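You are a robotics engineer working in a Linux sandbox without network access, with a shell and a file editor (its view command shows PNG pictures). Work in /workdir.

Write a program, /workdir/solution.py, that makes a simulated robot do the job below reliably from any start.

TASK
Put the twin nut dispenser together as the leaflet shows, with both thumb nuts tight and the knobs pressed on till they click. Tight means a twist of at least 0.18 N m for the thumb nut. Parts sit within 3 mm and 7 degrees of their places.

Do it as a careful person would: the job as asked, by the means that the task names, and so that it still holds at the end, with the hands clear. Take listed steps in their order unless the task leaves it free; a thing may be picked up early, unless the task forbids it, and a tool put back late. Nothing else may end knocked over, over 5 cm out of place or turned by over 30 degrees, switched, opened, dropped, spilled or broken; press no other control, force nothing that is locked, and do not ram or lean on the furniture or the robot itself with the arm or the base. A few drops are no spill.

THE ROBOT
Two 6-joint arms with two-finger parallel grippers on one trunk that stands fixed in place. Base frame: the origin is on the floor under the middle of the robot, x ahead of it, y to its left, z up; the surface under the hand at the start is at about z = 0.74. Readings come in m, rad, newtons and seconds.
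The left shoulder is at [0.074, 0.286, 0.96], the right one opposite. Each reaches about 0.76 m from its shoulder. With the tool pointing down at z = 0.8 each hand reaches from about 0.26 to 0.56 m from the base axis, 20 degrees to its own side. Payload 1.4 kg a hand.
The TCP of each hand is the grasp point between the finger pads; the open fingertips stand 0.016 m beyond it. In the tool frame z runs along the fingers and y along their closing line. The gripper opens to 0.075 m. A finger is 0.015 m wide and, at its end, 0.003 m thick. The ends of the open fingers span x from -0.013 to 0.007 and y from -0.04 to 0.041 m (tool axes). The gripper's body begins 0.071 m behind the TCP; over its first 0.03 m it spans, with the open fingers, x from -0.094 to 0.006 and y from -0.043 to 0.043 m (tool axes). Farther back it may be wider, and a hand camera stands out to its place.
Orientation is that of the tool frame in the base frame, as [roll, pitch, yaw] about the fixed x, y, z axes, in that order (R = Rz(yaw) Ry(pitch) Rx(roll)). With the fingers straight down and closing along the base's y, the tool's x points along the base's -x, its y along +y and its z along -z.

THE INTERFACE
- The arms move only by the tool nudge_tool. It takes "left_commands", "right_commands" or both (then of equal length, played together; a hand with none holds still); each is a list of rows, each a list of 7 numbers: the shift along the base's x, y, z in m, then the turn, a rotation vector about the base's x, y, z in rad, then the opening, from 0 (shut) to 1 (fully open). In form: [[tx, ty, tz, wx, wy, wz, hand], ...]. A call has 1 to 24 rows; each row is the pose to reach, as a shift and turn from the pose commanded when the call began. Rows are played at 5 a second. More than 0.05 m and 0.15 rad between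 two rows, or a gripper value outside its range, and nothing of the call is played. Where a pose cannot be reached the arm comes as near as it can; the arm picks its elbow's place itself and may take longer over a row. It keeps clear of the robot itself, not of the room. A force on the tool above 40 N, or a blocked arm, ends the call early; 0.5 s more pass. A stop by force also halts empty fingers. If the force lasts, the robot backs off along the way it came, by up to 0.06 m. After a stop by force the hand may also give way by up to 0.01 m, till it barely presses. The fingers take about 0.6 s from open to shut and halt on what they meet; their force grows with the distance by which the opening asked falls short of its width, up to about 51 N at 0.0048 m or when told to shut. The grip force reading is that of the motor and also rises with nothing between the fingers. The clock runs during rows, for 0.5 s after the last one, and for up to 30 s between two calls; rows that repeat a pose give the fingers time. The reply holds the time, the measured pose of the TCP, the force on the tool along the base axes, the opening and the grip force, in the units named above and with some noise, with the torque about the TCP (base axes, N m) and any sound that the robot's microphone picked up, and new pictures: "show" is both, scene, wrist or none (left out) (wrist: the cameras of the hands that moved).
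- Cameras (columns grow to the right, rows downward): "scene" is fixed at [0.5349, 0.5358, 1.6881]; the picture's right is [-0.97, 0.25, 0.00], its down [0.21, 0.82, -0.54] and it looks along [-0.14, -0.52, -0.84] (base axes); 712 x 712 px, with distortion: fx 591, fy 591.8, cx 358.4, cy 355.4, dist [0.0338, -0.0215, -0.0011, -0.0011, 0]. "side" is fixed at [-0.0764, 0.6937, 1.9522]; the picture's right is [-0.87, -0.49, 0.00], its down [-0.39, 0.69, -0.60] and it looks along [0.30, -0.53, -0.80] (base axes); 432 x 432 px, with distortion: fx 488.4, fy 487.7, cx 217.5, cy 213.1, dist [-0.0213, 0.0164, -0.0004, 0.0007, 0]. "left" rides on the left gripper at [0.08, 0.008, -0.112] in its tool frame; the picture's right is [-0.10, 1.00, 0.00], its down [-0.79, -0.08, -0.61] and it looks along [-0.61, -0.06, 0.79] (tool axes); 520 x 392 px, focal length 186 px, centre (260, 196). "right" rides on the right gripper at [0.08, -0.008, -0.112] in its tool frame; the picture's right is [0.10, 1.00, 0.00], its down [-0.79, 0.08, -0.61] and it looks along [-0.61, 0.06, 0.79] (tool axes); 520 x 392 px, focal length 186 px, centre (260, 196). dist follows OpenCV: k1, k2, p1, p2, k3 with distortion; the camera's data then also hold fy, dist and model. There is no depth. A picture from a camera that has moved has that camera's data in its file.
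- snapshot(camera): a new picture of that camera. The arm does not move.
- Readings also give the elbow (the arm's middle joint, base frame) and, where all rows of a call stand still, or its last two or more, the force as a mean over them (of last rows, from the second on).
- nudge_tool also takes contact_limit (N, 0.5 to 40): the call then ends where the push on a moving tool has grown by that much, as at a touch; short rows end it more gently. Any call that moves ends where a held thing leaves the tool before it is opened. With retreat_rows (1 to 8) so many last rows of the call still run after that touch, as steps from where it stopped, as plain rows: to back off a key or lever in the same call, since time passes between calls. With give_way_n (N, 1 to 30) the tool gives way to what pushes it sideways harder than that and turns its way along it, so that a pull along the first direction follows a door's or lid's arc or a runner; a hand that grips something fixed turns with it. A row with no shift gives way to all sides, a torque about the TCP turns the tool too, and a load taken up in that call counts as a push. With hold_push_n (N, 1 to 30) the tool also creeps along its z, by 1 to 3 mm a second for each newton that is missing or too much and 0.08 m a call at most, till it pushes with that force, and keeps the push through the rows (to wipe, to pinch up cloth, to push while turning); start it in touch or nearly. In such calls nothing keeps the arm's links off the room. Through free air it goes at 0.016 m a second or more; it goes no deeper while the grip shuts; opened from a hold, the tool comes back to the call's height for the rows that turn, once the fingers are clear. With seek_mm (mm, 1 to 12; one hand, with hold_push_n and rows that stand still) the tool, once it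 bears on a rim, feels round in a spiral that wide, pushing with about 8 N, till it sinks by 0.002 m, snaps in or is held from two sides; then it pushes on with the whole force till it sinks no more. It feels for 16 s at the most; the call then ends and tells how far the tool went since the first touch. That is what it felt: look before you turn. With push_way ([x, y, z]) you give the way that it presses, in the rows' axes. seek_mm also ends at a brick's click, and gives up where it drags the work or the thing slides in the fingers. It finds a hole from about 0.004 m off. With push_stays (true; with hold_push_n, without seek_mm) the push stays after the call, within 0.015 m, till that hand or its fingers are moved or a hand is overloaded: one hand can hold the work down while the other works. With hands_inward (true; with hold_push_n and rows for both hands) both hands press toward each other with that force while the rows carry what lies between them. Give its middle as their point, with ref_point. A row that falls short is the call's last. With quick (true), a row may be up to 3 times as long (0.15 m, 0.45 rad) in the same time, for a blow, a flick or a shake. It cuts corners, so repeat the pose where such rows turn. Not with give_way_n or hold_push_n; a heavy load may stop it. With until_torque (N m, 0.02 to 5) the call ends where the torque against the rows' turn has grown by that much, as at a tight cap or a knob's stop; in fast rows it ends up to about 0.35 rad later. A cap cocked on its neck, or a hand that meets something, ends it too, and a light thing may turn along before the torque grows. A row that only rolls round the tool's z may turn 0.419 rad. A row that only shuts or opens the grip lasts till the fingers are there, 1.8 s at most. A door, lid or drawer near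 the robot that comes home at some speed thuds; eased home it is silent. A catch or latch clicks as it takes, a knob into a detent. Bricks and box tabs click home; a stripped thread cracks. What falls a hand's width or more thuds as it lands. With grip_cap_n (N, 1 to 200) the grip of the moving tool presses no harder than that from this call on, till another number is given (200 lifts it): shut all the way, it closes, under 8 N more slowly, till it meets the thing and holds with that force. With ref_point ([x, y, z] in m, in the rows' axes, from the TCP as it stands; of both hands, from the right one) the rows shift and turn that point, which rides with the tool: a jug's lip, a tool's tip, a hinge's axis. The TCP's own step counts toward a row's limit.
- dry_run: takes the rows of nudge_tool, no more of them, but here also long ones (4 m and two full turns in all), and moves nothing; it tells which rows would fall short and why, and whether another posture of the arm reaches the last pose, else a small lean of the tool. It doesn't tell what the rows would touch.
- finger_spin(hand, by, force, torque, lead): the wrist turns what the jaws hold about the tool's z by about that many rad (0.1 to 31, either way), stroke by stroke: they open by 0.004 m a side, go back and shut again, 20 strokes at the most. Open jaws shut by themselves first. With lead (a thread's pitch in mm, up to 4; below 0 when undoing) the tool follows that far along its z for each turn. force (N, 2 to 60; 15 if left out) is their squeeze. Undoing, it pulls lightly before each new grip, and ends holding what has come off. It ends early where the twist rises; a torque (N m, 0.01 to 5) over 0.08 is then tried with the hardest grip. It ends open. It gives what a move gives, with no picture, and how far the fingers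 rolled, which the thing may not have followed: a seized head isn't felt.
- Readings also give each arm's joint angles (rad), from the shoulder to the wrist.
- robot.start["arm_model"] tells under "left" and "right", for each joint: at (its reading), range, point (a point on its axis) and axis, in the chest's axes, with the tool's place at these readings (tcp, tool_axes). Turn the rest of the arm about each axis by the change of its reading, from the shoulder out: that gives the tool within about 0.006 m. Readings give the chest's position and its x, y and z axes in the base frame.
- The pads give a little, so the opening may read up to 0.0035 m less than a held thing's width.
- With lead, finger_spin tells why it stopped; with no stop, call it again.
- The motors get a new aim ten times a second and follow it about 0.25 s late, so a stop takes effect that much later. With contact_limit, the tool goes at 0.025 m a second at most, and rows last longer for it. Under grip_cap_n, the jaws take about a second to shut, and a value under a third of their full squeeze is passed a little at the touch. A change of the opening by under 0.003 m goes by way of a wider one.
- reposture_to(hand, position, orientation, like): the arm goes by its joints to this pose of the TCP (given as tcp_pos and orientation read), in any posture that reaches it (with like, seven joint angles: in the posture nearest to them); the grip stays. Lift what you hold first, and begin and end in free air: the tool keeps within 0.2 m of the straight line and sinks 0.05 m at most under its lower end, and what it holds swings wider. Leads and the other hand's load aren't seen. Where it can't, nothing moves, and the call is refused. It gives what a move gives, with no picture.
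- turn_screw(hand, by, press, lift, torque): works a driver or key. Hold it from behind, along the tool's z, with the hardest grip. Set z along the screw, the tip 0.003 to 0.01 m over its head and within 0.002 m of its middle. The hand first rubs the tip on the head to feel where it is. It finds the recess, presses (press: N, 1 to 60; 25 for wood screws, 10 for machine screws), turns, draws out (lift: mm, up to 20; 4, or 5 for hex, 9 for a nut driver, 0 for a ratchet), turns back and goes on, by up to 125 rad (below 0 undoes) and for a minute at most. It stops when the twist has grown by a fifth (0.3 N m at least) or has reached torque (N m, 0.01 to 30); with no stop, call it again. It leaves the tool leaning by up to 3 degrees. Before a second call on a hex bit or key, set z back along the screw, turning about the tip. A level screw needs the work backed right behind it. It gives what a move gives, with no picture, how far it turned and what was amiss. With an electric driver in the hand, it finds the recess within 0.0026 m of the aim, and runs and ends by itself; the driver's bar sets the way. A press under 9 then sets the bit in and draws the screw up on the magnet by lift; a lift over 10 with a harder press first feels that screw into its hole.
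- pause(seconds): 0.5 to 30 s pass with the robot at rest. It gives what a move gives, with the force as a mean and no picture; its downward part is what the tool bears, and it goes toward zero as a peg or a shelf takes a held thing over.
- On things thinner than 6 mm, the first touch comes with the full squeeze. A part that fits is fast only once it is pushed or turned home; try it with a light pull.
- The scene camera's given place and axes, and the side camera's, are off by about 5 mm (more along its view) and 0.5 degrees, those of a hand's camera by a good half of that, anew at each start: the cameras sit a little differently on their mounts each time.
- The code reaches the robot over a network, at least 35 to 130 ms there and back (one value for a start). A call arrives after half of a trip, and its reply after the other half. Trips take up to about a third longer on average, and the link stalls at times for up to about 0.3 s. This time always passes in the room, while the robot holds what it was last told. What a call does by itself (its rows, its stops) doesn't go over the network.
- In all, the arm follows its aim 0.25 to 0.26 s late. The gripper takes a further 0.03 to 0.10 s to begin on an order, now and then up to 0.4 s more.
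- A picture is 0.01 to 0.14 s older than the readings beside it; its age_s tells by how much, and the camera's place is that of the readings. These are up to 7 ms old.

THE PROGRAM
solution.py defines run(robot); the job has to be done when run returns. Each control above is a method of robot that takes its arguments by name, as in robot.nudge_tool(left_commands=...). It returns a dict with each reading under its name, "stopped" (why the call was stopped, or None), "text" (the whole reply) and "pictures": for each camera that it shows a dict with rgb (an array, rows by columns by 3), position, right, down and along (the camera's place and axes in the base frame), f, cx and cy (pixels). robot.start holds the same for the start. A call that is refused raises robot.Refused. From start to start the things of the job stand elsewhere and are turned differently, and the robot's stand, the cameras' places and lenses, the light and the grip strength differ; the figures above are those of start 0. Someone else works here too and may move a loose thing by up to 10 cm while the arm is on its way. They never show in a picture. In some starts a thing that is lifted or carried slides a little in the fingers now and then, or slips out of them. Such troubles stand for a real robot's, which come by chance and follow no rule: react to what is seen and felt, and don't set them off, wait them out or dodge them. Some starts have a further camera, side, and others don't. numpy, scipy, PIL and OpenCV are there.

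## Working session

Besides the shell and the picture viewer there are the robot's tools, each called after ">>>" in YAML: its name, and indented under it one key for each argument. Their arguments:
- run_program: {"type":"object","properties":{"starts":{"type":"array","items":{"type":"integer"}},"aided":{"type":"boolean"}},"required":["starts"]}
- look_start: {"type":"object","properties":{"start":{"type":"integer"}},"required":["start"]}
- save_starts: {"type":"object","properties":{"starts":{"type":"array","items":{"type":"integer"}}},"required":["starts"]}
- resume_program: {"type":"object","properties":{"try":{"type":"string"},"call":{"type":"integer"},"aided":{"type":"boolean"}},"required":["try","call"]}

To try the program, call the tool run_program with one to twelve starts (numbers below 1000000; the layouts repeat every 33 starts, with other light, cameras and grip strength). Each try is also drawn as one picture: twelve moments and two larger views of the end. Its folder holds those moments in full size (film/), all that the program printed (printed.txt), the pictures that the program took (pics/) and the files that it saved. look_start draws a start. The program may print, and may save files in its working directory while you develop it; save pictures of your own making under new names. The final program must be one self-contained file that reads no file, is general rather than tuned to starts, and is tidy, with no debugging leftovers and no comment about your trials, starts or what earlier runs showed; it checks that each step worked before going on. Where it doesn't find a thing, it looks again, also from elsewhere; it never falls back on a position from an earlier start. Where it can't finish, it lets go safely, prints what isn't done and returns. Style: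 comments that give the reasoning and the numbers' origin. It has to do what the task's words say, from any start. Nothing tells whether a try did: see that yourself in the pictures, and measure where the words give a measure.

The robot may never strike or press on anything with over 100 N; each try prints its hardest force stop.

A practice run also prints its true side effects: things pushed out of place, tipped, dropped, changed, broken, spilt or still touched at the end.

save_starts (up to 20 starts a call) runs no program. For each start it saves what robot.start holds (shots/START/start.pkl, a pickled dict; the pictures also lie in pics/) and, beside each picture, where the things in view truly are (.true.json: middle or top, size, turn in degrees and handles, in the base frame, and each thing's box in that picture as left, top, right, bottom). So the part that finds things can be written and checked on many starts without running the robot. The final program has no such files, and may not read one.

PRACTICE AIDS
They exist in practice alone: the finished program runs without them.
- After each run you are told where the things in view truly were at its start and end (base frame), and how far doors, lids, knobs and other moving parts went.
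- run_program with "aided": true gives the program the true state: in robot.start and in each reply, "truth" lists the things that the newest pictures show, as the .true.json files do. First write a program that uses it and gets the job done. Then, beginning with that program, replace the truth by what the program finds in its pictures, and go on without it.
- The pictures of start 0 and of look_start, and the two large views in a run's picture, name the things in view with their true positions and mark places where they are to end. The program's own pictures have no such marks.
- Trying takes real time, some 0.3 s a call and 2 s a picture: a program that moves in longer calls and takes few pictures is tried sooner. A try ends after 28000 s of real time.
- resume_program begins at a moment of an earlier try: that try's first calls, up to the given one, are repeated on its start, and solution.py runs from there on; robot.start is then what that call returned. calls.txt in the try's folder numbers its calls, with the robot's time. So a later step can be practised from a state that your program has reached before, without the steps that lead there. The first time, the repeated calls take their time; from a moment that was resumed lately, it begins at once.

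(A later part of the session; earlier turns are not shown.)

```bash
cd /workdir && ls && wc -l src/*.py && ls dev snap runs | head -150
```

```text
dev
pics
runs
shots
snap
solution.py
src
start0
v
   194 src/10_geom.py
   125 src/20_parts.py
   263 src/25_arm.py
   364 src/30_vision.py
   135 src/35_search.py
   206 src/40_world.py
   303 src/50_plan.py
   190 src/60_motion.py
    98 src/65_eyes.py
   316 src/70_hands.py
   288 src/80_job.py
  2482 total
dev:
__pycache__
an.py
armerr.py
armfit.py
ba.py
base.py
c5.pkl
col.pkl
colplot.py
colstat.py
core.py
e25.py
ed.py
eng.py
ent.py
est.py
estp.py
ex.py
fingerfit.py
fit1.py
harness.py
jd.py
kin.py
kp.py
lag.py
lag2.py
lag3.py
lay0.pkl
lay1.pkl
layouts.pkl
looks.py
mk_layouts.py
mock.py
models0.py
mont.py
old_geom.py
old_vision.py
par1.json
plot.py
pv.py
rd.py
refit.pkl
refit.py
replay.py
show.py
slides.py
summ.py
t_block.py
t_cam.py
t_cls.py
t_cmd.py
t_est.py
t_find.py
t_hold.py
t_leaf.py
t_leaf2.py
t_leaf3.py
t_plan.py
t_plat.py
t_rack.py
t_rake.py
t_survey.py
t_top.py
t_v.py
t_zoom.py
truth.py
view.py
z.py
zz.py

runs:
003_start19
004_start7
005_start7
006_start7
007_start6
008_start11
008_start6
009_start26
010_start24
011_start24
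012_start24
013_start24
014_start24
015_start24
016_start24
017_start24
018_start24
018_start7
019_start6
020_start0
020_start10
020_start2
020_start24
020_start3
020_start9
021_start0
021_start2
021_start3
021_start9
022_start2
022_start24
022_start9
023_start2
023_start24
023_start9
024_start0
024_start1
024_start24
024_start3
024_start8
024_start9
025_start17
025_start25
026_start13
026_start15
026_start17
026_start20
026_start23
026_start24
026_start3
026_start4
026_start5
026_start7

snap:
024
026
```

```bash
cd /workdir && cat src/80_job.py
```

```text
# ------------------------------------------------------------------ the job

# The radius that the stand sweeps as it turns.
SWEPT = 0.152


class Job(Hands):
    def __init__(self, robot):
        super().__init__(robot, World(robot.start))
        # Holds that have been tried, parts that have been put down on the way, and those sought in vain.
        self.shunned, self.detours, self.sought = [], [], []
        self.tight, self.turns = [], 0

        def pair(kinds, x, y, z, entry):
            return [Seat(kind, self.world.stand, at(s * x, y, z), entry) for s, kind in zip((-1, 1), kinds)]

        # The seats, step by step as the leaflet has them. Left is at -x. A nut slides on as far as its thread.
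        wheels, hoppers = pair([WHEEL] * 2, STATION, 0, 124.2, 31), pair([HOPPER] * 2, STATION, 0, 130, 8)
        self.steps = [
            pair([CUP] * 2, STATION, 0, DECK, 7),
            [Seat(PLATE, self.world.stand, at(0, 0, POST_TOP), STUD_TOP - POST_TOP)],
            pair([NUT] * 2, STUD, 0, STUD_TOP - 6, 6),
            pair([HOUSING] * 2, STATION, 0, PLATE_TOP - 23, 23),
            wheels,
            [Seat(KNOB, seat, at(0, -32, 0) @ hinge(0, np.pi / 2), 12.7) for seat in wheels],
            hoppers,
            [Seat(kind, seat, at(0, 0, 100), 8) for kind, seat in zip((RED_LID, GREEN_LID), hoppers)],
            pair(TICKETS, STATION, -57, DECK, 10)]
        self.seats = sum(self.steps, [])
        # A ticket cannot be taken up from the table, so it changes hands in a slot or in the rack.
        self.pockets = self.steps[-1] + [Seat(b.kind, b.parent, b.local, 10) for b in self.world.kit if b.kind in TICKETS]

    def loose(self, *kinds):
        return [b for b in self.world.bodies if b.kind in kinds and all(seat.body is not b for seat in self.seats)]

    def lying(self):
        """The parts that are still on the table."""
        return [body for body in self.loose(*{seat.kind for seat in self.seats}) if not body.parent]

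    def unfilled(self, steps):
        return [(seat.kind, seat.pose()) for seats in steps for seat in seats if not seat.body]

    def match(self, seats):
        """Plans for the parts and their seats, the best first: twins go where the two of them get most easily.
        The harder ticket goes first, while the other's slot is free to help."""
        plans = {body: Carriage(self.world, body, self.shunned) for seat in seats for body in self.loose(seat.kind)}
        costs = {(body, seat): min(plans[body].direct(seat), 6 + 9 * np.isinf(plans[body].taking).all())
                 for seat in seats for body in self.loose(seat.kind)}

        def total(pair):
            others = sum(cost for (b, s), cost in costs.items() if b is not pair[0] and s is not pair[1])
            return (0.99 if pair[0].kind in TICKETS else 1.01) * costs[pair] + others

        return [(plans[body], seat) for body, seat in sorted(costs, key=total)]

    def fetch(self, body, arm, grip, here):
        self.world.belief.attach(body, body.parent, here)
        self.shunned.append((body, arm, grip))
        self.pick(arm, body, grip)

    def carry(self, body, arm, grip, here, there, seat):
        self.fetch(body, arm, grip, here)
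        if seat.parent:
            seat.local = inverse(seat.parent.pose()) @ there
            self.insert(arm, seat)
        else:
            self.put_down(arm, there)

    def put_away(self, arm):
        """Empties a hand: a ticket goes back where it came from, anything else to the nearest good place."""
        body = arm.held
        if body.kind in TICKETS and body.source:
            return self.insert(arm, body.source)
        plan = Carriage(self.world, body, grips=[arm.grip])
        k = plan.holds.index((arm, arm.grip))
        costs, poses = min(map(plan.costs, plan.stations(toppled=body.fallen)),
                           key=lambda table: table[0][k] + norm((table[1][k] - body.pose())[:3, 3]))
        self.put_down(arm, poses[k])

    def set_aside(self, body, taboo=None):
        """Takes a part to a free place, from which it can be fetched even when the dispenser is whole."""
        plan = Carriage(self.world, body, self.shunned).suppose(extra=self.unfilled(self.steps))
        stations = plan.stations(taboo)
        cost, *leg = plan.first_leg(stations) if stations and self.detours.count(body) < 3 else [np.inf]
        if np.isfinite(cost):
            self.carry(body, *leg)
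            self.detours.append(body)
        return np.isfinite(cost)

    def foresee(self):
        """Sets aside a part that the growing dispenser would shut in. Tells whether there was one."""
        for k, seats in enumerate(self.steps):
            gone = self.loose(*{seat.kind for seat in sum(self.steps[:k], [])})
            for body in self.loose(*{seat.kind for seat in seats}):
                if not body.parent and norm(body.middle() - self.world.stand.middle()) < 0.3:
                    plan = Carriage(self.world, body)
                    later = plan.suppose(gone, self.unfilled(self.steps[:k + 1])).ease(plan.place)
                    if later > max(2.5, plan.taking.min() + 1) and self.set_aside(body):
                        return True
        return False

    def unblock(self, plan, seat):
        """Sets aside a part that is in the hand's way to another one, or to its seat. Tells whether there was one."""
        for place in plan.place, seat:
            cost, point = plan.suppose().ease(place), place.pose()[:3, 3]
            for body in self.lying() if cost > 3.5 else ():
                if (body is not plan.body and norm(body.middle() - point) < 0.3
                        and plan.suppose([body]).ease(place) < min(cost, 12) - 2 and self.set_aside(body, (point, 0.2))):
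                    return True
        plan.suppose()
        return False

    def rake(self, body):
        """One move toward getting at a low part that lies out of reach: an open hopper is set over it (over a lid's
        handle) and draws it nearer. Tells whether there was a way."""
        world, plan, pose = self.world, Carriage(self.world, body), body.pose()
        foot = TABLE + (0.018 if body.kind in LIDS else 0.006)

        def passes(kind, start, drag):
            # The shapes are raised a little, so that the table does not count.
            points = apply(shifted(start, 0.008 * EZ), skin(kind))
            return plan.rooms[0].distance(points + np.linspace(0, 1, 12)[:, None, None] * drag).min() > 0.007

        drags = [length * T[:3, 0] for length in (0.07, 0.12, 0.17, 0.23) for T in hinge(2, np.arange(24) * 15 * DEG)]
        ends = sorted((plan.ease(Seat(body.kind, None, shifted(pose, drag * 0.85))) + 8 * norm(drag), k)
                      for k, drag in enumerate(drags) if passes(body.kind, pose, drag))
        hoods = [planar(*body.middle()[:2], foot, yaw) for yaw in np.arange(9) * 20 * DEG]
        goals = [Seat(HOPPER, None, hood, drag=drags[k]) for cost, k in ends if cost < 5 for hood in hoods
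                 if passes(HOPPER, hood, drags[k])][:30]
        legs = [(hopper, *Carriage(world, hopper, self.shunned, GRIPS[HOPPER] + RAKE_GRIPS).first_leg(goals, 3))
                for hopper in self.lying() if hopper.kind is HOPPER and goals]
        hopper, cost, arm, grip, here, there, seat = min(legs, key=lambda leg: leg[1], default=[np.inf] * 7)
        if np.isinf(cost):
            return False
        self.detours.append(body)
        if seat.drag is None:
            self.carry(hopper, arm, grip, here, there, seat)
        else:
            self.fetch(hopper, arm, grip, here)
            self.draw(arm, body, there, seat.drag)
            self.put_away(arm)
            body.trust = 0
        return True

    def gather(self):
        """Rakes in a part that hardly any grip reaches, even with the other loose parts gone. Tells whether it did."""
        for body in self.lying():
            if body.kind in (NUT, KNOB, *LIDS) and self.detours.count(body) < 5:
                plan = Carriage(self.world, body)
                if plan.taking.min() > 5.5 and plan.suppose(self.lying()).ease(plan.place) > 5.5 and self.rake(body):
                    return True
        return False

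    def advance(self, seats):
        """Carries one part one leg of its way."""
        world = self.world
        # All that may be in the way is looked for, but only what is needed now has to be found.
        others = [body for body in world.missing() if body not in self.sought]
        self.locate(others, needed=False)
        self.sought += [body for body in others if not body.trust]
        self.locate([world.stand] + [body for body in world.kit if body.kind in [seat.kind for seat in seats]])
        if self.foresee() or self.gather():
            return
        for plan, seat in self.match(seats):
            body = plan.body
            if self.unblock(plan, seat):
                return
            cost, *leg = plan.first_leg([seat], 3 + 2 * self.detours.count(body), self.pockets * (body.kind in TICKETS))
            if np.isfinite(cost):
                self.carry(body, *leg)
                if leg[-1] is seat:
                    seat.body = body
                else:
                    self.detours.append(body)
                return
        raise Trouble("no grip takes the %s to its place" % seats[0].kind.name)

    def face_front(self):
        """One move toward a stand that faces the robot: it turns round the nearest point that has room for that."""
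        world = self.world
        self.turns += 1
        self.locate([world.stand])
        pose = world.stand.pose()
        turn, here = wrap(-np.pi / 2 - yaw_of(pose)), pose[:2, 3]
        grid = here + np.mgrid[-0.1:0.045:0.01, -0.08:0.085:0.01].reshape(2, -1).T
        free = {b: KDTree(apply(b.pose(), skin(b.kind))[:, :2]).query(grid)[0] - SWEPT for b in world.bodies
                if not b.parent and b is not world.stand}
        cost = np.linalg.norm(grid - here, axis=1) / 0.03 + 30 * ramp(grid[:, 0] - world.table[0], 0.13, 0.08)
        cost += sum((30 if body.kind in SCENERY else 3) * ramp(room, 0.022, 0) for body, room in free.items())
        for body, room in free.items():
            if room[cost.argmin()] < 0.008 and body.kind not in SCENERY and self.set_aside(body, (grid[cost.argmin()], SWEPT + 0.02)):
                return
        turns = np.linspace(0, turn, 2 + int(abs(turn) / (8 * DEG)))
        places = here + np.outer(ramp(abs(turns), 0, 22 * DEG), grid[cost.argmin()] - here)
        self.twirl(np.array([planar(*place, TABLE, yaw_of(pose) + t) for place, t in zip(places, turns)]))

    def screw(self, seat):
        nut = seat.body
        bottom = Seat(NUT, seat.parent, shifted(seat.local, -6 * MM * EZ))
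        self.locate([self.world.stand])
        tight, height = self.tighten(nut, bottom), bottom.offset(nut)[2]
        if height > 4.5 * MM:
            seat.body = None
            raise Trouble("the thumb nut has not caught its thread")
        if not tight or height > 2.5 * MM:
            raise Trouble("the thumb nut is not tight")
        self.tight.append(seat)
        seat.local = bottom.local
        self.world.belief.impose(nut, bottom.pose(), spread(0.3, (0.5, 0.5, np.inf)), bottom.pose())

    def recover(self):
        """After a mishap: empties the hands and takes them clear."""
        for arm in self.world.arms.values():
            body, seat = arm.held, arm.target
            if body and not arm.holds() and seat and norm(seat.offset(body)[:2]) < 0.012:
                # It may have dropped into its seat; if so, it is taken from there and put in properly.
                self.leave(arm, seat)
            elif body and not arm.holds():
                arm.held = None
                self.world.mislay(body)
                self.fingers(arm, arm.grip.opening)
            elif not body and arm.opening == 0:
                self.let_go(arm, min(arm.width + 0.016, OPEN))
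                self.withdraw(arm)
            if arm.astray:
                self.travel(arm, polar(arm, *PARK))
                self.regain(arm)
            if arm.held:
                self.put_away(arm)
        for seat in self.seats:
            if seat.body and not seat.body.parent:
                seat.body = None

    def undone(self):
        return [seat for seat in self.seats if not seat.body or (seat.kind is NUT and seat not in self.tight)]

    def proceed(self):
        """Makes the next move in the leaflet's order."""
        undone = self.undone()
        seats = next([seat for seat in step if seat in undone] for step in self.steps if undone[0] in step)
        screwed = [seat for seat in seats if seat.body]
        # Knobs and tickets go on from the front, so the stand has to face the robot. The plate gives a hold
        # to turn it by until the housings cover it.
        askew = abs(wrap(yaw_of(self.world.stand.pose()) + np.pi / 2)) > (12 if self.turns else 45) * DEG
        if screwed:
            self.screw(screwed[0])
        elif seats[0].kind is HOUSING and len(seats) == 2 and askew and self.turns < 14:
            self.face_front()
        else:
            self.advance(seats)

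    def assemble(self):
        """Goes on, clearing up after each mishap, for as long as that gets the work further."""
        self.survey()
        least, patience, last = np.inf, 0, Trouble("the parts do not get to their places")
        while self.undone():
            if len(self.undone()) < least:
                least, patience = len(self.undone()), 30
            if patience <= 0:
                raise last
            try:
                self.recover()
                self.proceed()
                patience -= 1
            except Trouble as trouble:
                last, patience = trouble, patience - 3

    def finish(self):
        """Leaves the hands empty and clear of the work."""
        for _ in range(4):
            try:
                self.recover()
                return self.park(*self.world.arms.values())
            except Trouble as trouble:
                print("While clearing up: %s." % trouble)


def run(robot):
    cv2.setNumThreads(1)
    job = Job(robot)
    try:
        job.assemble()
        print("The dispenser is put together.")
    except Trouble as trouble:
        print("Not finished: %s. Still to do: %s." % (trouble, ", ".join(seat.kind.name for seat in job.undone())))
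    job.finish()
```

```bash
cd /workdir && cat src/50_plan.py src/60_motion.py
```

```text
# ------------------------------------------------------------------ keeping clear

def skin(kind):
    """Points all over a part's boxes, 30 mm apart at the most."""
    return np.vstack([np.stack(np.meshgrid(*[np.linspace(a, b, 2 + int((b - a) / 0.03)) for a, b in box]), -1)
                      .reshape(-1, 3) for box in kind.boxes])


class Room:
    """All that one arm has to keep clear of: the table, the robot, and the bodies but for those left out."""

    def __init__(self, world, arm, without=(), extra=(), other_arm=True):
        self.arm = arm
        placed_kinds = [(b.kind, b.pose()) for b in world.bodies if b not in without and b.root() is not arm]
        boxes = [(T @ frame(box.mean(1)), np.diff(box)[:, 0] / 2, kind.period == 0)
                 for kind, T in [*placed_kinds, *extra] for box in kind.boxes]
        self.poses, self.halves, self.round = (np.array(x) for x in zip(*boxes))
        self.other = next(a.balls(a.q, a.width) for a in world.arms.values() if a is not arm) if other_arm else None

    def distance(self, points):
        """Distance of each point (last axis x, y, z) from the nearest body or the table."""
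        flat = points.reshape(-1, 3)
        least = flat[:, 2] - TABLE
        for T, half, is_round in zip(self.poses, self.halves, self.round):
            extent = abs(T[:3, :3]) @ half + 0.09
            near = np.flatnonzero(np.all(abs(flat - T[:3, 3]) < extent, axis=1))
            if len(near):
                local = (flat[near] - T[:3, 3]) @ T[:3, :3]
                gap = abs(local) - half
                if is_round:
                    gap = np.c_[np.hypot(local[:, 0], local[:, 1]) - half[0], gap[:, 2]]
                outside = np.linalg.norm(np.maximum(gap, 0), axis=1) + np.minimum(gap.max(1), 0)
                least[near] = np.minimum(least[near], outside)
        return least.reshape(points.shape[:-1])

    def clearance(self, q, width, load=None):
        """Free room round the arm at each of the readings q. load is a held part's kind and pose in the tool."""
        centres, radii = self.arm.balls(q, width)
        if load:
            points = apply(self.arm.tool(q) @ load[1], skin(load[0]))
            centres, radii = np.concatenate([centres, points], 1), np.r_[radii, np.zeros(points.shape[1])]
        free = self.distance(centres)
        for box in TRUNK.reshape(-1, 3, 2) * MM:
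            gap = np.maximum(abs(centres - box.mean(1)) - np.diff(box)[:, 0] / 2, 0)
            free = np.minimum(free, np.linalg.norm(gap, axis=2) - 0.01)
        free = (free - radii).min(1)
        if self.other:
            spots, sizes = (x[self.other[1] > 0.011] for x in self.other)
            squares = (centres ** 2).sum(2)[..., None] - 2 * centres @ spots.T + (spots ** 2).sum(1)
            free = np.minimum(free, (np.sqrt(np.maximum(squares, 0)) - sizes - radii[:, None]).min((1, 2)) - 0.015)
        return free


def strain(q, spare):
    """A cost that grows as an arm nears its full reach or a joint's end, and is infinite beyond."""
    margin = np.minimum(q - LIMITS[:, 0], LIMITS[:, 1] - q).min(-1)
    cost = 1.5 * ramp(spare, 0.05, 0.008) ** 2 + 3 * ramp(spare, 0.008, 0.003) + ramp(margin, 0.3, 0.06) ** 2
    cost += 0.08 * q[..., 5] ** 2 + 0.1 * (q[..., 4] - 1.57) ** 2
    return np.where((spare > 0.003) & (margin > 0.06) & (abs(q[..., 0]) < 1.9), cost, np.inf)


def posture_cost(room, poses, shifts, width):
    """The cost of working at each of the tool poses and at these shifts from them.
    Where nothing else will do, the margin round the links may be used up."""
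    q, spare = room.arm.solve(np.array([shifted(poses, shift) for shift in shifts]))
    # A camera that is over the robot's deck does not see the table just beyond it.
    cost = strain(q, spare).max(0) + 2 * (apply(poses, (0.08, 0, -0.112))[:, 0] < TRUNK[0, 1] * MM)
    fit = np.flatnonzero(np.isfinite(cost))
    if len(fit):
        free = room.clearance(q[:, fit].reshape(-1, 6), width).reshape(len(shifts), -1).min(0)
        cost[fit] += np.where(free > -4 * MM, 1.5 * ramp(free, 8 * MM, 0) ** 2 + 6 * ramp(free, MM, -4 * MM), np.inf)
    return cost


def between(a, b, step=0.06):
    return np.linspace(a, b, 2 + int(abs(b - a).max() / step))


def route(room, start, goal, width, load=None):
    """Readings to pass on the way from start to goal: the shortest of some detours that keeps 25 mm clear,
    or as much as the two ends allow. Also gives by how much it falls short of that."""
    arm = room.arm

    def exits(q):
        T = arm.tool(q)
        back = T[:3, 2]
        shifts = [d * way for d in (0.04, 0.09, 0.16) for way in (EZ, -back, (EZ - back) * 0.7, -back * (1, 1, 0))]
        near, spare = arm.solve(np.array([shifted(T, shift) for shift in shifts]))
        raised = [q - (0, a, 0, 0, 0, 0) for a in (0.12, 0.25, 0.45)]
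        folded = [np.r_[q[0], a, b, c, np.pi / 2, q[5] * k] for a, b, c in ((-0.2, 1.75, 1.1), (-0.6, 2.2, 1.0)) for k in (1, 0)]
        return [q, *near[np.isfinite(strain(near, spare))], *raised, *folded]

    ends = arm.tool(np.array([start, goal]))[:, :3, 3]
    given = room.clearance(np.array([start, goal]), width, load)

    def shortfall(a, b):
        q = between(a, b)
        away = np.linalg.norm(arm.tool(q)[:, None, :3, 3] - ends, axis=2)
        needed = np.minimum(0.025, (given - 2 * MM + 0.2 * away).min(1))
        return max((needed - room.clearance(q, width, load)).max(), 0)

    def length(a, b):
        return np.max(abs(b - a) * (1.5, 1.5, 1.2, 1, 1, 1)) + 0.2 * norm(b - a)

    outs = [(q, shortfall(start, q)) for q in exits(start)]
    ins = [(q, shortfall(q, goal)) for q in exits(goal)]
    ways = sorted(((length(start, a) + length(a, b) + length(b, goal) + 300 * max(lack_a, lack_b), i, j)
                   for i, (a, lack_a) in enumerate(outs) for j, (b, lack_b) in enumerate(ins)))
    best = np.inf, None, None
    for cost, i, j in ways:
        if cost >= best[0]:
            break
        lack = shortfall(outs[i][0], ins[j][0])
        if cost + 300 * lack < best[0]:
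            best = cost + 300 * lack, [outs[i][0], ins[j][0], goal], max(lack, outs[i][1], ins[j][1])
    return best[1:]


# ------------------------------------------------------------------ grips

class Grip:
    """A way to hold a part: the fingers close to width round the point (x, y), with their tips at height tip
    (mm; the part lies as rest says). The fingers point by tilt toward yaw, which is across the closing line.
    clumsy is what it costs to put the part into its seat with this grip."""

    def __init__(self, tip, width, tilt, yaw=90, x=0, y=0, gap=10, clumsy=0.0, rest=np.eye(4)):
        lean = tilt * DEG
        below = 9 * np.cos(lean) + (7.4 if tilt > 0 else 3) * abs(np.sin(lean))
        self.T = inverse(rest) @ at(x, y, tip + below) @ hinge(2, yaw * DEG) @ hinge(1, -lean) @ DOWN @ inverse(PINCH)
        self.width, self.opening = width * MM, min((width + 2 * gap) * MM, OPEN)
        self.ajar = min(self.opening, self.width + 0.012)
        self.tilt, self.cost, self.clumsy = tilt, ((tilt - 12) / 45) ** 2, clumsy


def leaning(first, last, step=6, **how):
    return [Grip(tilt=tilt, **how) for tilt in range(first, last + 1, step)]


LID_GRIPS = leaning(-6, 66, tip=13.5, width=35.2) + leaning(-6, 66, tip=13.5, width=13, yaw=0)
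TICKET_GRIPS = (leaning(-30, 66, tip=24, width=54)
                + [g for yaw in (0, 180) for g in leaning(0, 66, tip=28, width=3.4, yaw=yaw, clumsy=0.5)])
GRIPS = {
    # The stand is held by the plate, once that is screwed on.
    STAND: [g for yaw in (0, 180) for g in leaning(-12, 30, tip=POST_TOP - 4, width=54, yaw=yaw)]
    + [g for yaw in (90, -90) for g in leaning(-12, 30, tip=POST_TOP, width=62.4, yaw=yaw)],
    CUP: leaning(-6, 60, tip=27, width=54),
    # With a finger in each square hole, the plate hangs in balance and the camera sees both studs.
    PLATE: leaning(-6, 54, tip=2, width=62.4),
    NUT: leaning(0, 54, tip=3.5, width=24.6),
    HOUSING: leaning(-6, 66, tip=44, width=58)
    + [g for x in (-16, 16) for g in leaning(-6, 66, tip=44, width=48, yaw=0, x=x, clumsy=1)],
    # By the two upper vanes: the lower ones leave the fingers no room in the housing.
    WHEEL: leaning(-6, 54, tip=7, width=21.7, gap=8) + leaning(-6, 54, tip=7, width=21.7, gap=8, yaw=-90),
    # Unless the tool leans well over, the knob hides from the camera the shaft that it has to go on.
    KNOB: leaning(-30, 12, tip=3.5, width=28.5, clumsy=5) + leaning(18, 18, tip=3.5, width=28.5, clumsy=0.8)
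    + leaning(24, 54, tip=3.5, width=28.5),
    # From a tool that leans far over, the camera no longer has the hopper's foot in view.
    HOPPER: leaning(-6, 48, tip=88, width=55.3, yaw=0) + leaning(54, 54, tip=88, width=55.3, yaw=0, clumsy=2)
    + leaning(60, 78, tip=88, width=55.3, yaw=0, clumsy=8)
    + [g for x in (-41.5, 41.5) for first, last, clumsy in ((-6, 48, 0.5), (54, 66, 8))
       for g in leaning(first, last, tip=88, width=2.5, x=x, gap=12, clumsy=clumsy)],
    RED_LID: LID_GRIPS, GREEN_LID: LID_GRIPS, RED_TICKET: TICKET_GRIPS, GREEN_TICKET: TICKET_GRIPS}
# Held by its near end, a hopper reaches farthest.
RAKE_GRIPS = leaning(30, 72, tip=88, width=55.3, yaw=0, x=-26)
# Grips (tip, width, y) for each way of lying toppled, from either side. A hopper on its broad side is taken by a wall.
RESCUES = {kind: [g for rest, (tip, width, y) in zip(TOPPLED[kind], places) for yaw in (90, -90) if width
                  for g in leaning(-54, 54, 12, tip=tip, width=width, y=y, yaw=yaw, rest=rest, clumsy=12)]
           for kind, places in {CUP: [(15, 53, -12), (24, 47.5, 0)], NUT: [(3.5, 24.6, -1.7), (3.5, 24.6, -2.5), (1.5, 24.6, 0)],
                                KNOB: [(5, 28.5, 3), (5, 28.5, 0)], HOUSING: [(14, 58, -13), (19, 48, -5), (22, 58, 0)],
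                                HOPPER: [(0, 0, 0), (55, 55.3, -25)], RED_TICKET: [(-0.5, 54, -9), (-0.5, 54, 9)],
                                GREEN_TICKET: [(-0.5, 54, -9), (-0.5, 54, 9)]}.items()}


def likenesses(kind):
    """The turns about its z that leave a part as it was."""
    return hinge(2, np.arange(0, 2 * np.pi - 0.01, kind.period or 15 * DEG))


def grip_costs(room, grips, poses, shifts, release):
    """For each grip, the cost of holding a part at the best of these like poses and at shifts from it, and that pose."""
    costs = np.full((len(grips), len(poses)), np.inf)
    widths = np.array([g.ajar if release else g.opening for g in grips])
    for width in set(widths):
        rows = np.flatnonzero(widths == width)
        tools = np.array([poses @ grips[k].T for k in rows])
        costs[rows] = posture_cost(room, tools.reshape(-1, 4, 4), [0 * EZ, *shifts], width).reshape(len(rows), -1)
    return costs.min(1), poses[costs.argmin(1)]


# ------------------------------------------------------------------ carrying

HOVER = 0.018


class Seat:
    """Where a part belongs on its support, and how far (mm) it travels there after it could first touch.
    The support is a body, the seat of one, or None for the table, over which the part may have to be drawn by drag."""

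    def __init__(self, kind, support, local, entry=0, drag=None):
        self.kind, self.support, self.local, self.entry, self.drag, self.body = kind, support, local, entry * MM, drag, None

    @property
    def parent(self):
        return getattr(self.support, "body", None) or self.support

    def pose(self):
        return self.parent.pose() @ self.local if self.parent else self.local

    def shifts(self):
        """Where else the hand has to be able to take the part."""
        if self.parent:
            return [(self.entry + HOVER) * self.pose()[:3, 2]]
        return [0.035 * EZ] + ([] if self.drag is None else [self.drag / 2, self.drag])

    def offset(self, body):
        return step_of(inverse(self.pose()) @ body.pose())

    def tilt(self, body):
        """How far the body leans out of true; a wheel may turn on its shaft."""
        return norm(self.offset(body)[[3, 5] if self.kind is WHEEL else [3, 4]])


def free_spots(world, body, taboo):
    """Places on the table with room for a body, spread before the two arms. taboo is a point and a distance
    to keep from it."""
    reach = body.kind.radius if body.fallen else np.linalg.norm(body.kind.mesh.points[:, :2], axis=1).max()
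    x0, x1, y0, y1 = world.table
    front = max(x0, 0.19) + min(reach, 0.05) + 0.015
    grid = np.mgrid[front:0.6:0.015, max(y0 + 0.1, -0.6):min(y1 - 0.1, 0.6):0.015].reshape(2, -1).T
    others = np.vstack([apply(b.pose(), skin(b.kind))[:, :2] for b in world.bodies if b is not body])
    free = KDTree(others).query(grid)[0]
    if taboo:
        free = np.minimum(free, np.linalg.norm(grid - taboo[0][:2], axis=1) - taboo[1])
    spots = []
    for wish in (0.36, 0), (0.27, 0), (0.36, 0.16), (0.36, -0.16), (0.42, 0.35), (0.42, -0.35), (0.52, 0.2), (0.52, -0.2):
        cost = np.linalg.norm(grid - wish, axis=1) / 0.1 + 2 * ramp(free - reach, 0.06, 0.012) + 99 * (free - reach < 0.012)
        if cost.min() < 9 and all(norm(grid[cost.argmin()] - spot) > 0.04 for spot in spots):
            spots.append(grid[cost.argmin()])
    return spots


class Carriage:
    """Plans how a part gets to its seat: by which arm and grip, and where it is put down to be taken anew."""

    def __init__(self, world, body, shunned=(), grips=None):
        self.world, self.body, self.place = world, body, Seat(body.kind, None, body.pose())
        self.grips = grips or GRIPS[body.kind] + RESCUES.get(body.kind, []) * body.fallen
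        self.holds = [(arm, grip) for arm in world.arms.values() for grip in self.grips]
        self.own = np.array([grip.cost + 0.4 * shunned.count((body, arm, grip)) for arm, grip in self.holds])
        self.taking, self.here = self.suppose().costs(self.place)

    def suppose(self, without=(), extra=()):
        """From now on the costs are those without some bodies, and with extra shapes."""
        self.rooms = [Room(self.world, arm, [self.body, *without], extra, other_arm=False) for arm in self.world.arms.values()]
        return self

    def costs(self, seat):
        """For each hold, the cost of taking the part from a seat or bringing it there, and its best like pose."""
        pose, kind = seat.pose(), self.body.kind
        tables = [grip_costs(room, self.grips, pose @ likenesses(kind), seat.shifts(), bool(seat.parent)) for room in self.rooms]
        costs, poses = (np.concatenate(column) for column in zip(*tables))
        if seat.parent:
            costs += [grip.clumsy for _, grip in self.holds]
        elif pose[2, 2] < 0.9 and seat is not self.place:
            costs += 1
        if any(norm(b.middle() - apply(pose, kind.middle)) < 0.012 for b in self.world.bodies if b is not self.body):
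            costs += np.inf
        return costs, poses

    def ease(self, *seats):
        return sum(self.costs(seat)[0].min() for seat in seats)

    def direct(self, seat):
        return (self.taking + self.own + self.costs(seat)[0]).min()

    def stations(self, taboo=None, toppled=False):
        """Seats on the table; a part that has fallen may have to be turned over in steps."""
        kind, spots, seats = self.body.kind, free_spots(self.world, self.body, taboo), []
        for rest in rests(kind, toppled):
            period = kind.period if abs(rest[2, 2]) > 0.9 else 2 * np.pi
            seats += [Seat(kind, None, planar(x, y, TABLE, yaw) @ rest) for x, y in spots[:8 if rest[2, 2] > 0.9 else 3]
                      for yaw in np.arange(0, period - 0.01 if period else 0.1, 30 * DEG)]
        return seats

    def first_leg(self, goals, detour=np.inf, pockets=()):
        """The first leg of the best way to one of the goals: its cost, arm and grip, the like pose to take the part
        at, the one to bring it to, and that seat. detour is the cost of putting it down at a station on the way."""
        seats, tables = list(goals), [self.costs(seat) for seat in goals]
        costs = np.array([table[0] for table in tables])
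        # Of several goals, those are better that leave more ways to take the part again.
        onward = np.minimum(costs, 3).mean(1)
        onward -= onward.min()
        if (self.taking + self.own + costs).min() > detour + 0.5 and np.isfinite(self.taking).any():
            seats += [*pockets, *self.stations(toppled=self.body.pose()[2, 2] < 0.9)]
            tables += [self.costs(seat) for seat in seats[len(goals):]]
            costs, onward = np.array([table[0] for table in tables]), np.r_[onward, [np.inf] * (len(seats) - len(goals))]
            for _ in range(3):
                onward = np.minimum(onward, detour + (costs + self.own + (costs + onward[:, None]).min(0)).min(1))
        total = self.taking + self.own + costs + onward[:, None]
        i, k = np.unravel_index(total.argmin(), total.shape)
        return total[i, k], *self.holds[k], self.here[k], tables[i][1][k], seats[i]


# ------------------------------------------------------------------ moving

# Commands stay inside the joints' ranges, and short of the straight elbow.
COMMANDS = np.maximum(LIMITS[:, 0] + 0.004, (-9, -9, 0.28, -9, -9, -9)), LIMITS[:, 1] - 0.004
# The joints' turn (rad) in one row at the usual speed.
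PACE = np.array([0.1, 0.1, 0.13, 0.16, 0.16, 0.16])
SUBSETS = [np.flatnonzero([k >> j & 1 for j in range(6)]) for k in range(1, 64)]


def row_lengths(arm, q, shift, turn):
    """The tool's steps between readings q, in rows that may shift and turn by so much."""
    tools = links(arm.side, q)[5]
    shifts = np.linalg.norm(np.diff(tools[:, :3, 3], axis=0), axis=1)
    turns = Rotation.from_matrix(tools[1:, :3, :3] @ tools[:-1, :3, :3].transpose(0, 2, 1)).magnitude()
    return np.maximum(shifts / shift, turns / turn)


class Trouble(Exception):
    """A step did not work out."""


class Mover:
    """Moves the arms through readings, and keeps the world's picture up to date."""

    def __init__(self, robot, world):
        self.robot, self.world = robot, world
        self.reply, self.pictures, self.heard = robot.start, dict(robot.start["pictures"]), ""

    def send(self, commands, openings, **options):
        """One call that plays joint commands and openings, both given arm by arm."""
        rows = {arm.name + "_commands": self.rows(arm, commands[arm], openings[arm]).tolist() for arm in commands}
        try:
            self.reply = self.robot.nudge_tool(**rows, **options)
        except self.robot.Refused as refusal:
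            raise Trouble("a move was refused (%s)" % refusal)
        self.world.read(self.reply)
        self.pictures = dict(self.reply.get("pictures") or {})
        self.heard += str(self.reply.get("heard", ""))
        for arm in commands:
            arm.command, arm.opening = commands[arm][-1], openings[arm][-1]
        if self.reply["stopped"] or "out of reach" in self.reply["text"]:
            self.world.read(self.robot.pause(seconds=0.5))
            for arm in commands:
                arm.command, arm.astray = arm.q + arm.sag, True
            raise Trouble(self.reply["stopped"] or "the arm fell short")
        if any(arm.held and not arm.holds() for arm in commands):
            raise Trouble("the fingers are empty")

    @staticmethod
    def rows(arm, commands, openings):
        tools = links(arm.side, np.vstack([arm.command, *commands]))[5]
        steps = np.array([difference(T, tools[0]) for T in tools])
        for before, step in zip(steps, steps[1:]):
            # Past half a turn, the rotation vector has to grow on instead of flipping over.
            if before[3:] @ step[3:] < -4:
                step[3:] *= 1 - 2 * np.pi / norm(step[3:])
        return np.c_[steps[1:], np.clip(np.asarray(openings) / OPEN, 0, 1)]

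    def play(self, arm, commands, openings=None, show="none", **options):
        """Plays joint commands, in as many calls as they need."""
        scale = 3 if options.get("quick") else 1
        openings = np.broadcast_to(arm.opening if openings is None else openings, len(commands))
        commands = np.vstack([arm.command, *np.clip(commands, *COMMANDS)])
        parts = np.ceil(row_lengths(arm, commands, 0.048 * scale, 0.146 * scale) + 1e-9).astype(int)
        commands = np.vstack([np.linspace(a, b, n + 1)[1:] for a, b, n in zip(commands, commands[1:], parts)])
        openings = np.repeat(openings, parts)
        while len(commands):
            # Rotation vectors lie the farther apart the longer they are.
            turns = self.rows(arm, commands[:24], openings[:24])[:, 3:6]
            long = np.linalg.norm(np.diff(turns, axis=0), axis=1) > 0.149 * scale
            count = long.argmax() + 1 if long.any() else len(turns)
            if 8 < count < len(commands) < count + 3:
                count -= 3
            self.send({arm: commands[:count]}, {arm: openings[:count]}, show=show if count == len(commands) else "none", **options)
            commands, openings = commands[count:], openings[count:]

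    @staticmethod
    def paced(arm, stations, speed):
        """Readings row by row along straight lines between the stations; speed is a share of the most allowed."""
        fine = np.vstack([between(a, b, 0.02) for a, b in zip(stations, stations[1:])])
        steps = np.maximum(row_lengths(arm, fine, 0.036, 0.105), (abs(np.diff(fine, axis=0)) / PACE).max(1))
        time = np.r_[0, np.cumsum(steps / speed + 1e-9)]
        # The first and the last row are the shorter, to ease the arm in and out.
        count = int(np.ceil(time[-1] + (time[-1] > 1.5)))
        weights = np.ones(count)
        weights[[0, -1]] = 0.5 if count > 2 else 1
        ticks = np.cumsum(weights) / weights.sum() * time[-1]
        return np.array([np.interp(ticks, time, joint) for joint in fine.T]).T

    @staticmethod
    def led(arm, path):
        """Commands for a path of readings: each joint's leads by its friction, in the way that it has to go."""
        commands, place, ways = [], arm.q.copy(), np.zeros(6)
        for q in path:
            moving = abs(q - place) > 1.5e-3
            ways, place = np.where(moving, np.sign(q - place), ways), np.where(moving, q, place)
            commands.append(place + ways * arm.band + arm.sag + arm.load)
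        return np.array(commands)

    @staticmethod
    def learn(arm, ways):
        """A joint that came to rest in free air, going one way, shows its sag plus or minus its friction."""
        for j in np.flatnonzero(ways):
            h = np.array([1, ways[j]])
            P = arm.doubt[j] + np.diag([(0.12 * BAND[j]) ** 2, (0.08 * BAND[j]) ** 2])
            gain = P @ h / (h @ P @ h + SCATTER[j] ** 2)
            miss = np.clip(arm.command[j] - arm.q[j] - arm.sag[j] - ways[j] * arm.band[j], -2 * BAND[j], 2 * BAND[j])
            arm.sag[j] = np.clip(arm.sag[j] + gain[0] * miss, -0.06, 0.06)
            arm.band[j] = np.clip(arm.band[j] + gain[1] * miss, 0.5 * BAND[j], 1.8 * BAND[j])
            arm.doubt[j] = P - np.outer(gain, h @ P)

    def follow(self, arm, stations, speed=1.0, free=True, **options):
        path = np.vstack([arm.q, self.paced(arm, [arm.q, *stations], speed)])
        commands = self.led(arm, path[1:])
        # A picture is a little older than the readings, so the arm has to be at rest before it.
        self.play(arm, np.vstack([commands, commands[-1]]) if "show" in options else commands, **options)
        last = path[-1] - path[-2]
        self.learn(arm, free * np.sign(last) * (abs(last) > 1.5e-3))

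    def regain(self, arm):
        """Finds the commanded pose again: joints that have all just moved trail it by their friction."""
        arm.unlearn()
        ways = np.sign(LIMITS.mean(1) - arm.q)
        self.play(arm, arm.command + np.outer((0.03, 0.06, 0.08), ways))
        arm.command = arm.q + ways * BAND

    def line(self, arm, *goals, speed=0.4, **options):
        """Takes the tool straight through true poses."""
        poses = [nudged(a, difference(b, a) * t) for a, b in zip([arm.pose(), *goals], goals) for t in np.linspace(0.2, 1, 5)]
        self.follow(arm, np.clip(arm.solve(np.array(poses))[0], *COMMANDS), speed, **options)

    def steer(self, arm, goal, held, slack, stroke=None, gap=0.0, tries=4):
        """Takes a pose that rides on the tool (held) to within slack of a goal; tells how far from it that was.

        A joint that moves stops a little off its aim, so only those joints move that mend more than they spoil.
        With a stroke (joint turns), it is the end of that stroke that counts, and the pose waits a gap above it."""
        first = None
        for _ in range(tries):
            pose = arm.pose() @ held
            J, M = arm.steering(pose), np.eye(6)
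            if stroke is not None:
                M[:, 2] = -(J @ stroke) / (J @ stroke)[2]
                M[2, 2] = 1
            miss = M @ step_of(inverse(goal) @ pose) - (0, 0, gap, 0, 0, 0)
            first = norm(miss[:3]) if first is None else first
            miss, J = miss / slack, M @ J / slack[:, None]
            best, change = miss @ miss - 0.5, np.zeros(6)
            for joints in SUBSETS:
                A = J[:, joints]
                turn = np.linalg.solve(A.T @ A + np.eye(len(joints)) * 60, -A.T @ miss)
                cost = np.sum((miss + A @ turn) ** 2) + np.sum((A * SCATTER[joints]) ** 2) + 60 * turn @ turn
                if cost < best:
                    best, change = cost, turn @ np.eye(6)[joints]
            if miss @ miss < 1.5 or abs(change).max() < 1.5e-3:
                break
            self.follow(arm, [arm.q + change], 0.3)
        return first

    def travel(self, arm, goal, opening=None, **options):
        """Takes the tool to a true pose, round all that stands in the way."""
        load = (arm.held.kind, arm.held.local) if arm.held else None
        stations, lack = route(Room(self.world, arm), arm.q, arm.solve(goal)[0], max(arm.width, opening or 0), load)
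        if lack > 0.012:
            raise Trouble("no free way for the %s arm" % arm.name)
        self.follow(arm, stations, openings=opening, **options)

    def withdraw(self, arm, distance=0.045, **options):
        """Takes the open fingers away from what they held, along the clearest line."""
        T, room = arm.pose(), Room(self.world, arm)
        ways = [way / norm(way) for way in (EZ, EZ - T[:3, 2], -T[:3, 2], 0.01 * EZ - T[:3, 2] * (1, 1, 0))]

        def worth(way):
            q, spare = arm.solve(np.array([shifted(T, t * distance * way) for t in (0.2, 0.4, 0.7, 1)]))
            return np.minimum(room.clearance(q, arm.width), 0.01).sum() - 0.02 * min(strain(q, spare).max() / 4, 1)

        self.line(arm, shifted(T, distance * max(ways, key=worth)), speed=0.5, **options)

    def both(self, goals, **options):
        """Takes the two empty hands straight to their goals, high over the table."""
        ends = {arm: angles(arm.side, goal)[0] for arm, goal in zip(self.world.arms.values(), goals)}
        count = max(len(self.paced(arm, [arm.q, q], 1)) for arm, q in ends.items())
        commands = {arm: self.led(arm, np.linspace(arm.q, q, count + 1)[1:]) for arm, q in ends.items()}
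        for rows in np.array_split(np.arange(count), 1 + count // 22):
            self.send({arm: commands[arm][rows] for arm in ends}, {arm: [OPEN] * len(rows) for arm in ends},
                      **(options if rows[-1] == count - 1 else {"show": "none"}))

    def fingers(self, arm, opening, **options):
        self.play(arm, [arm.command], opening, **options)
```

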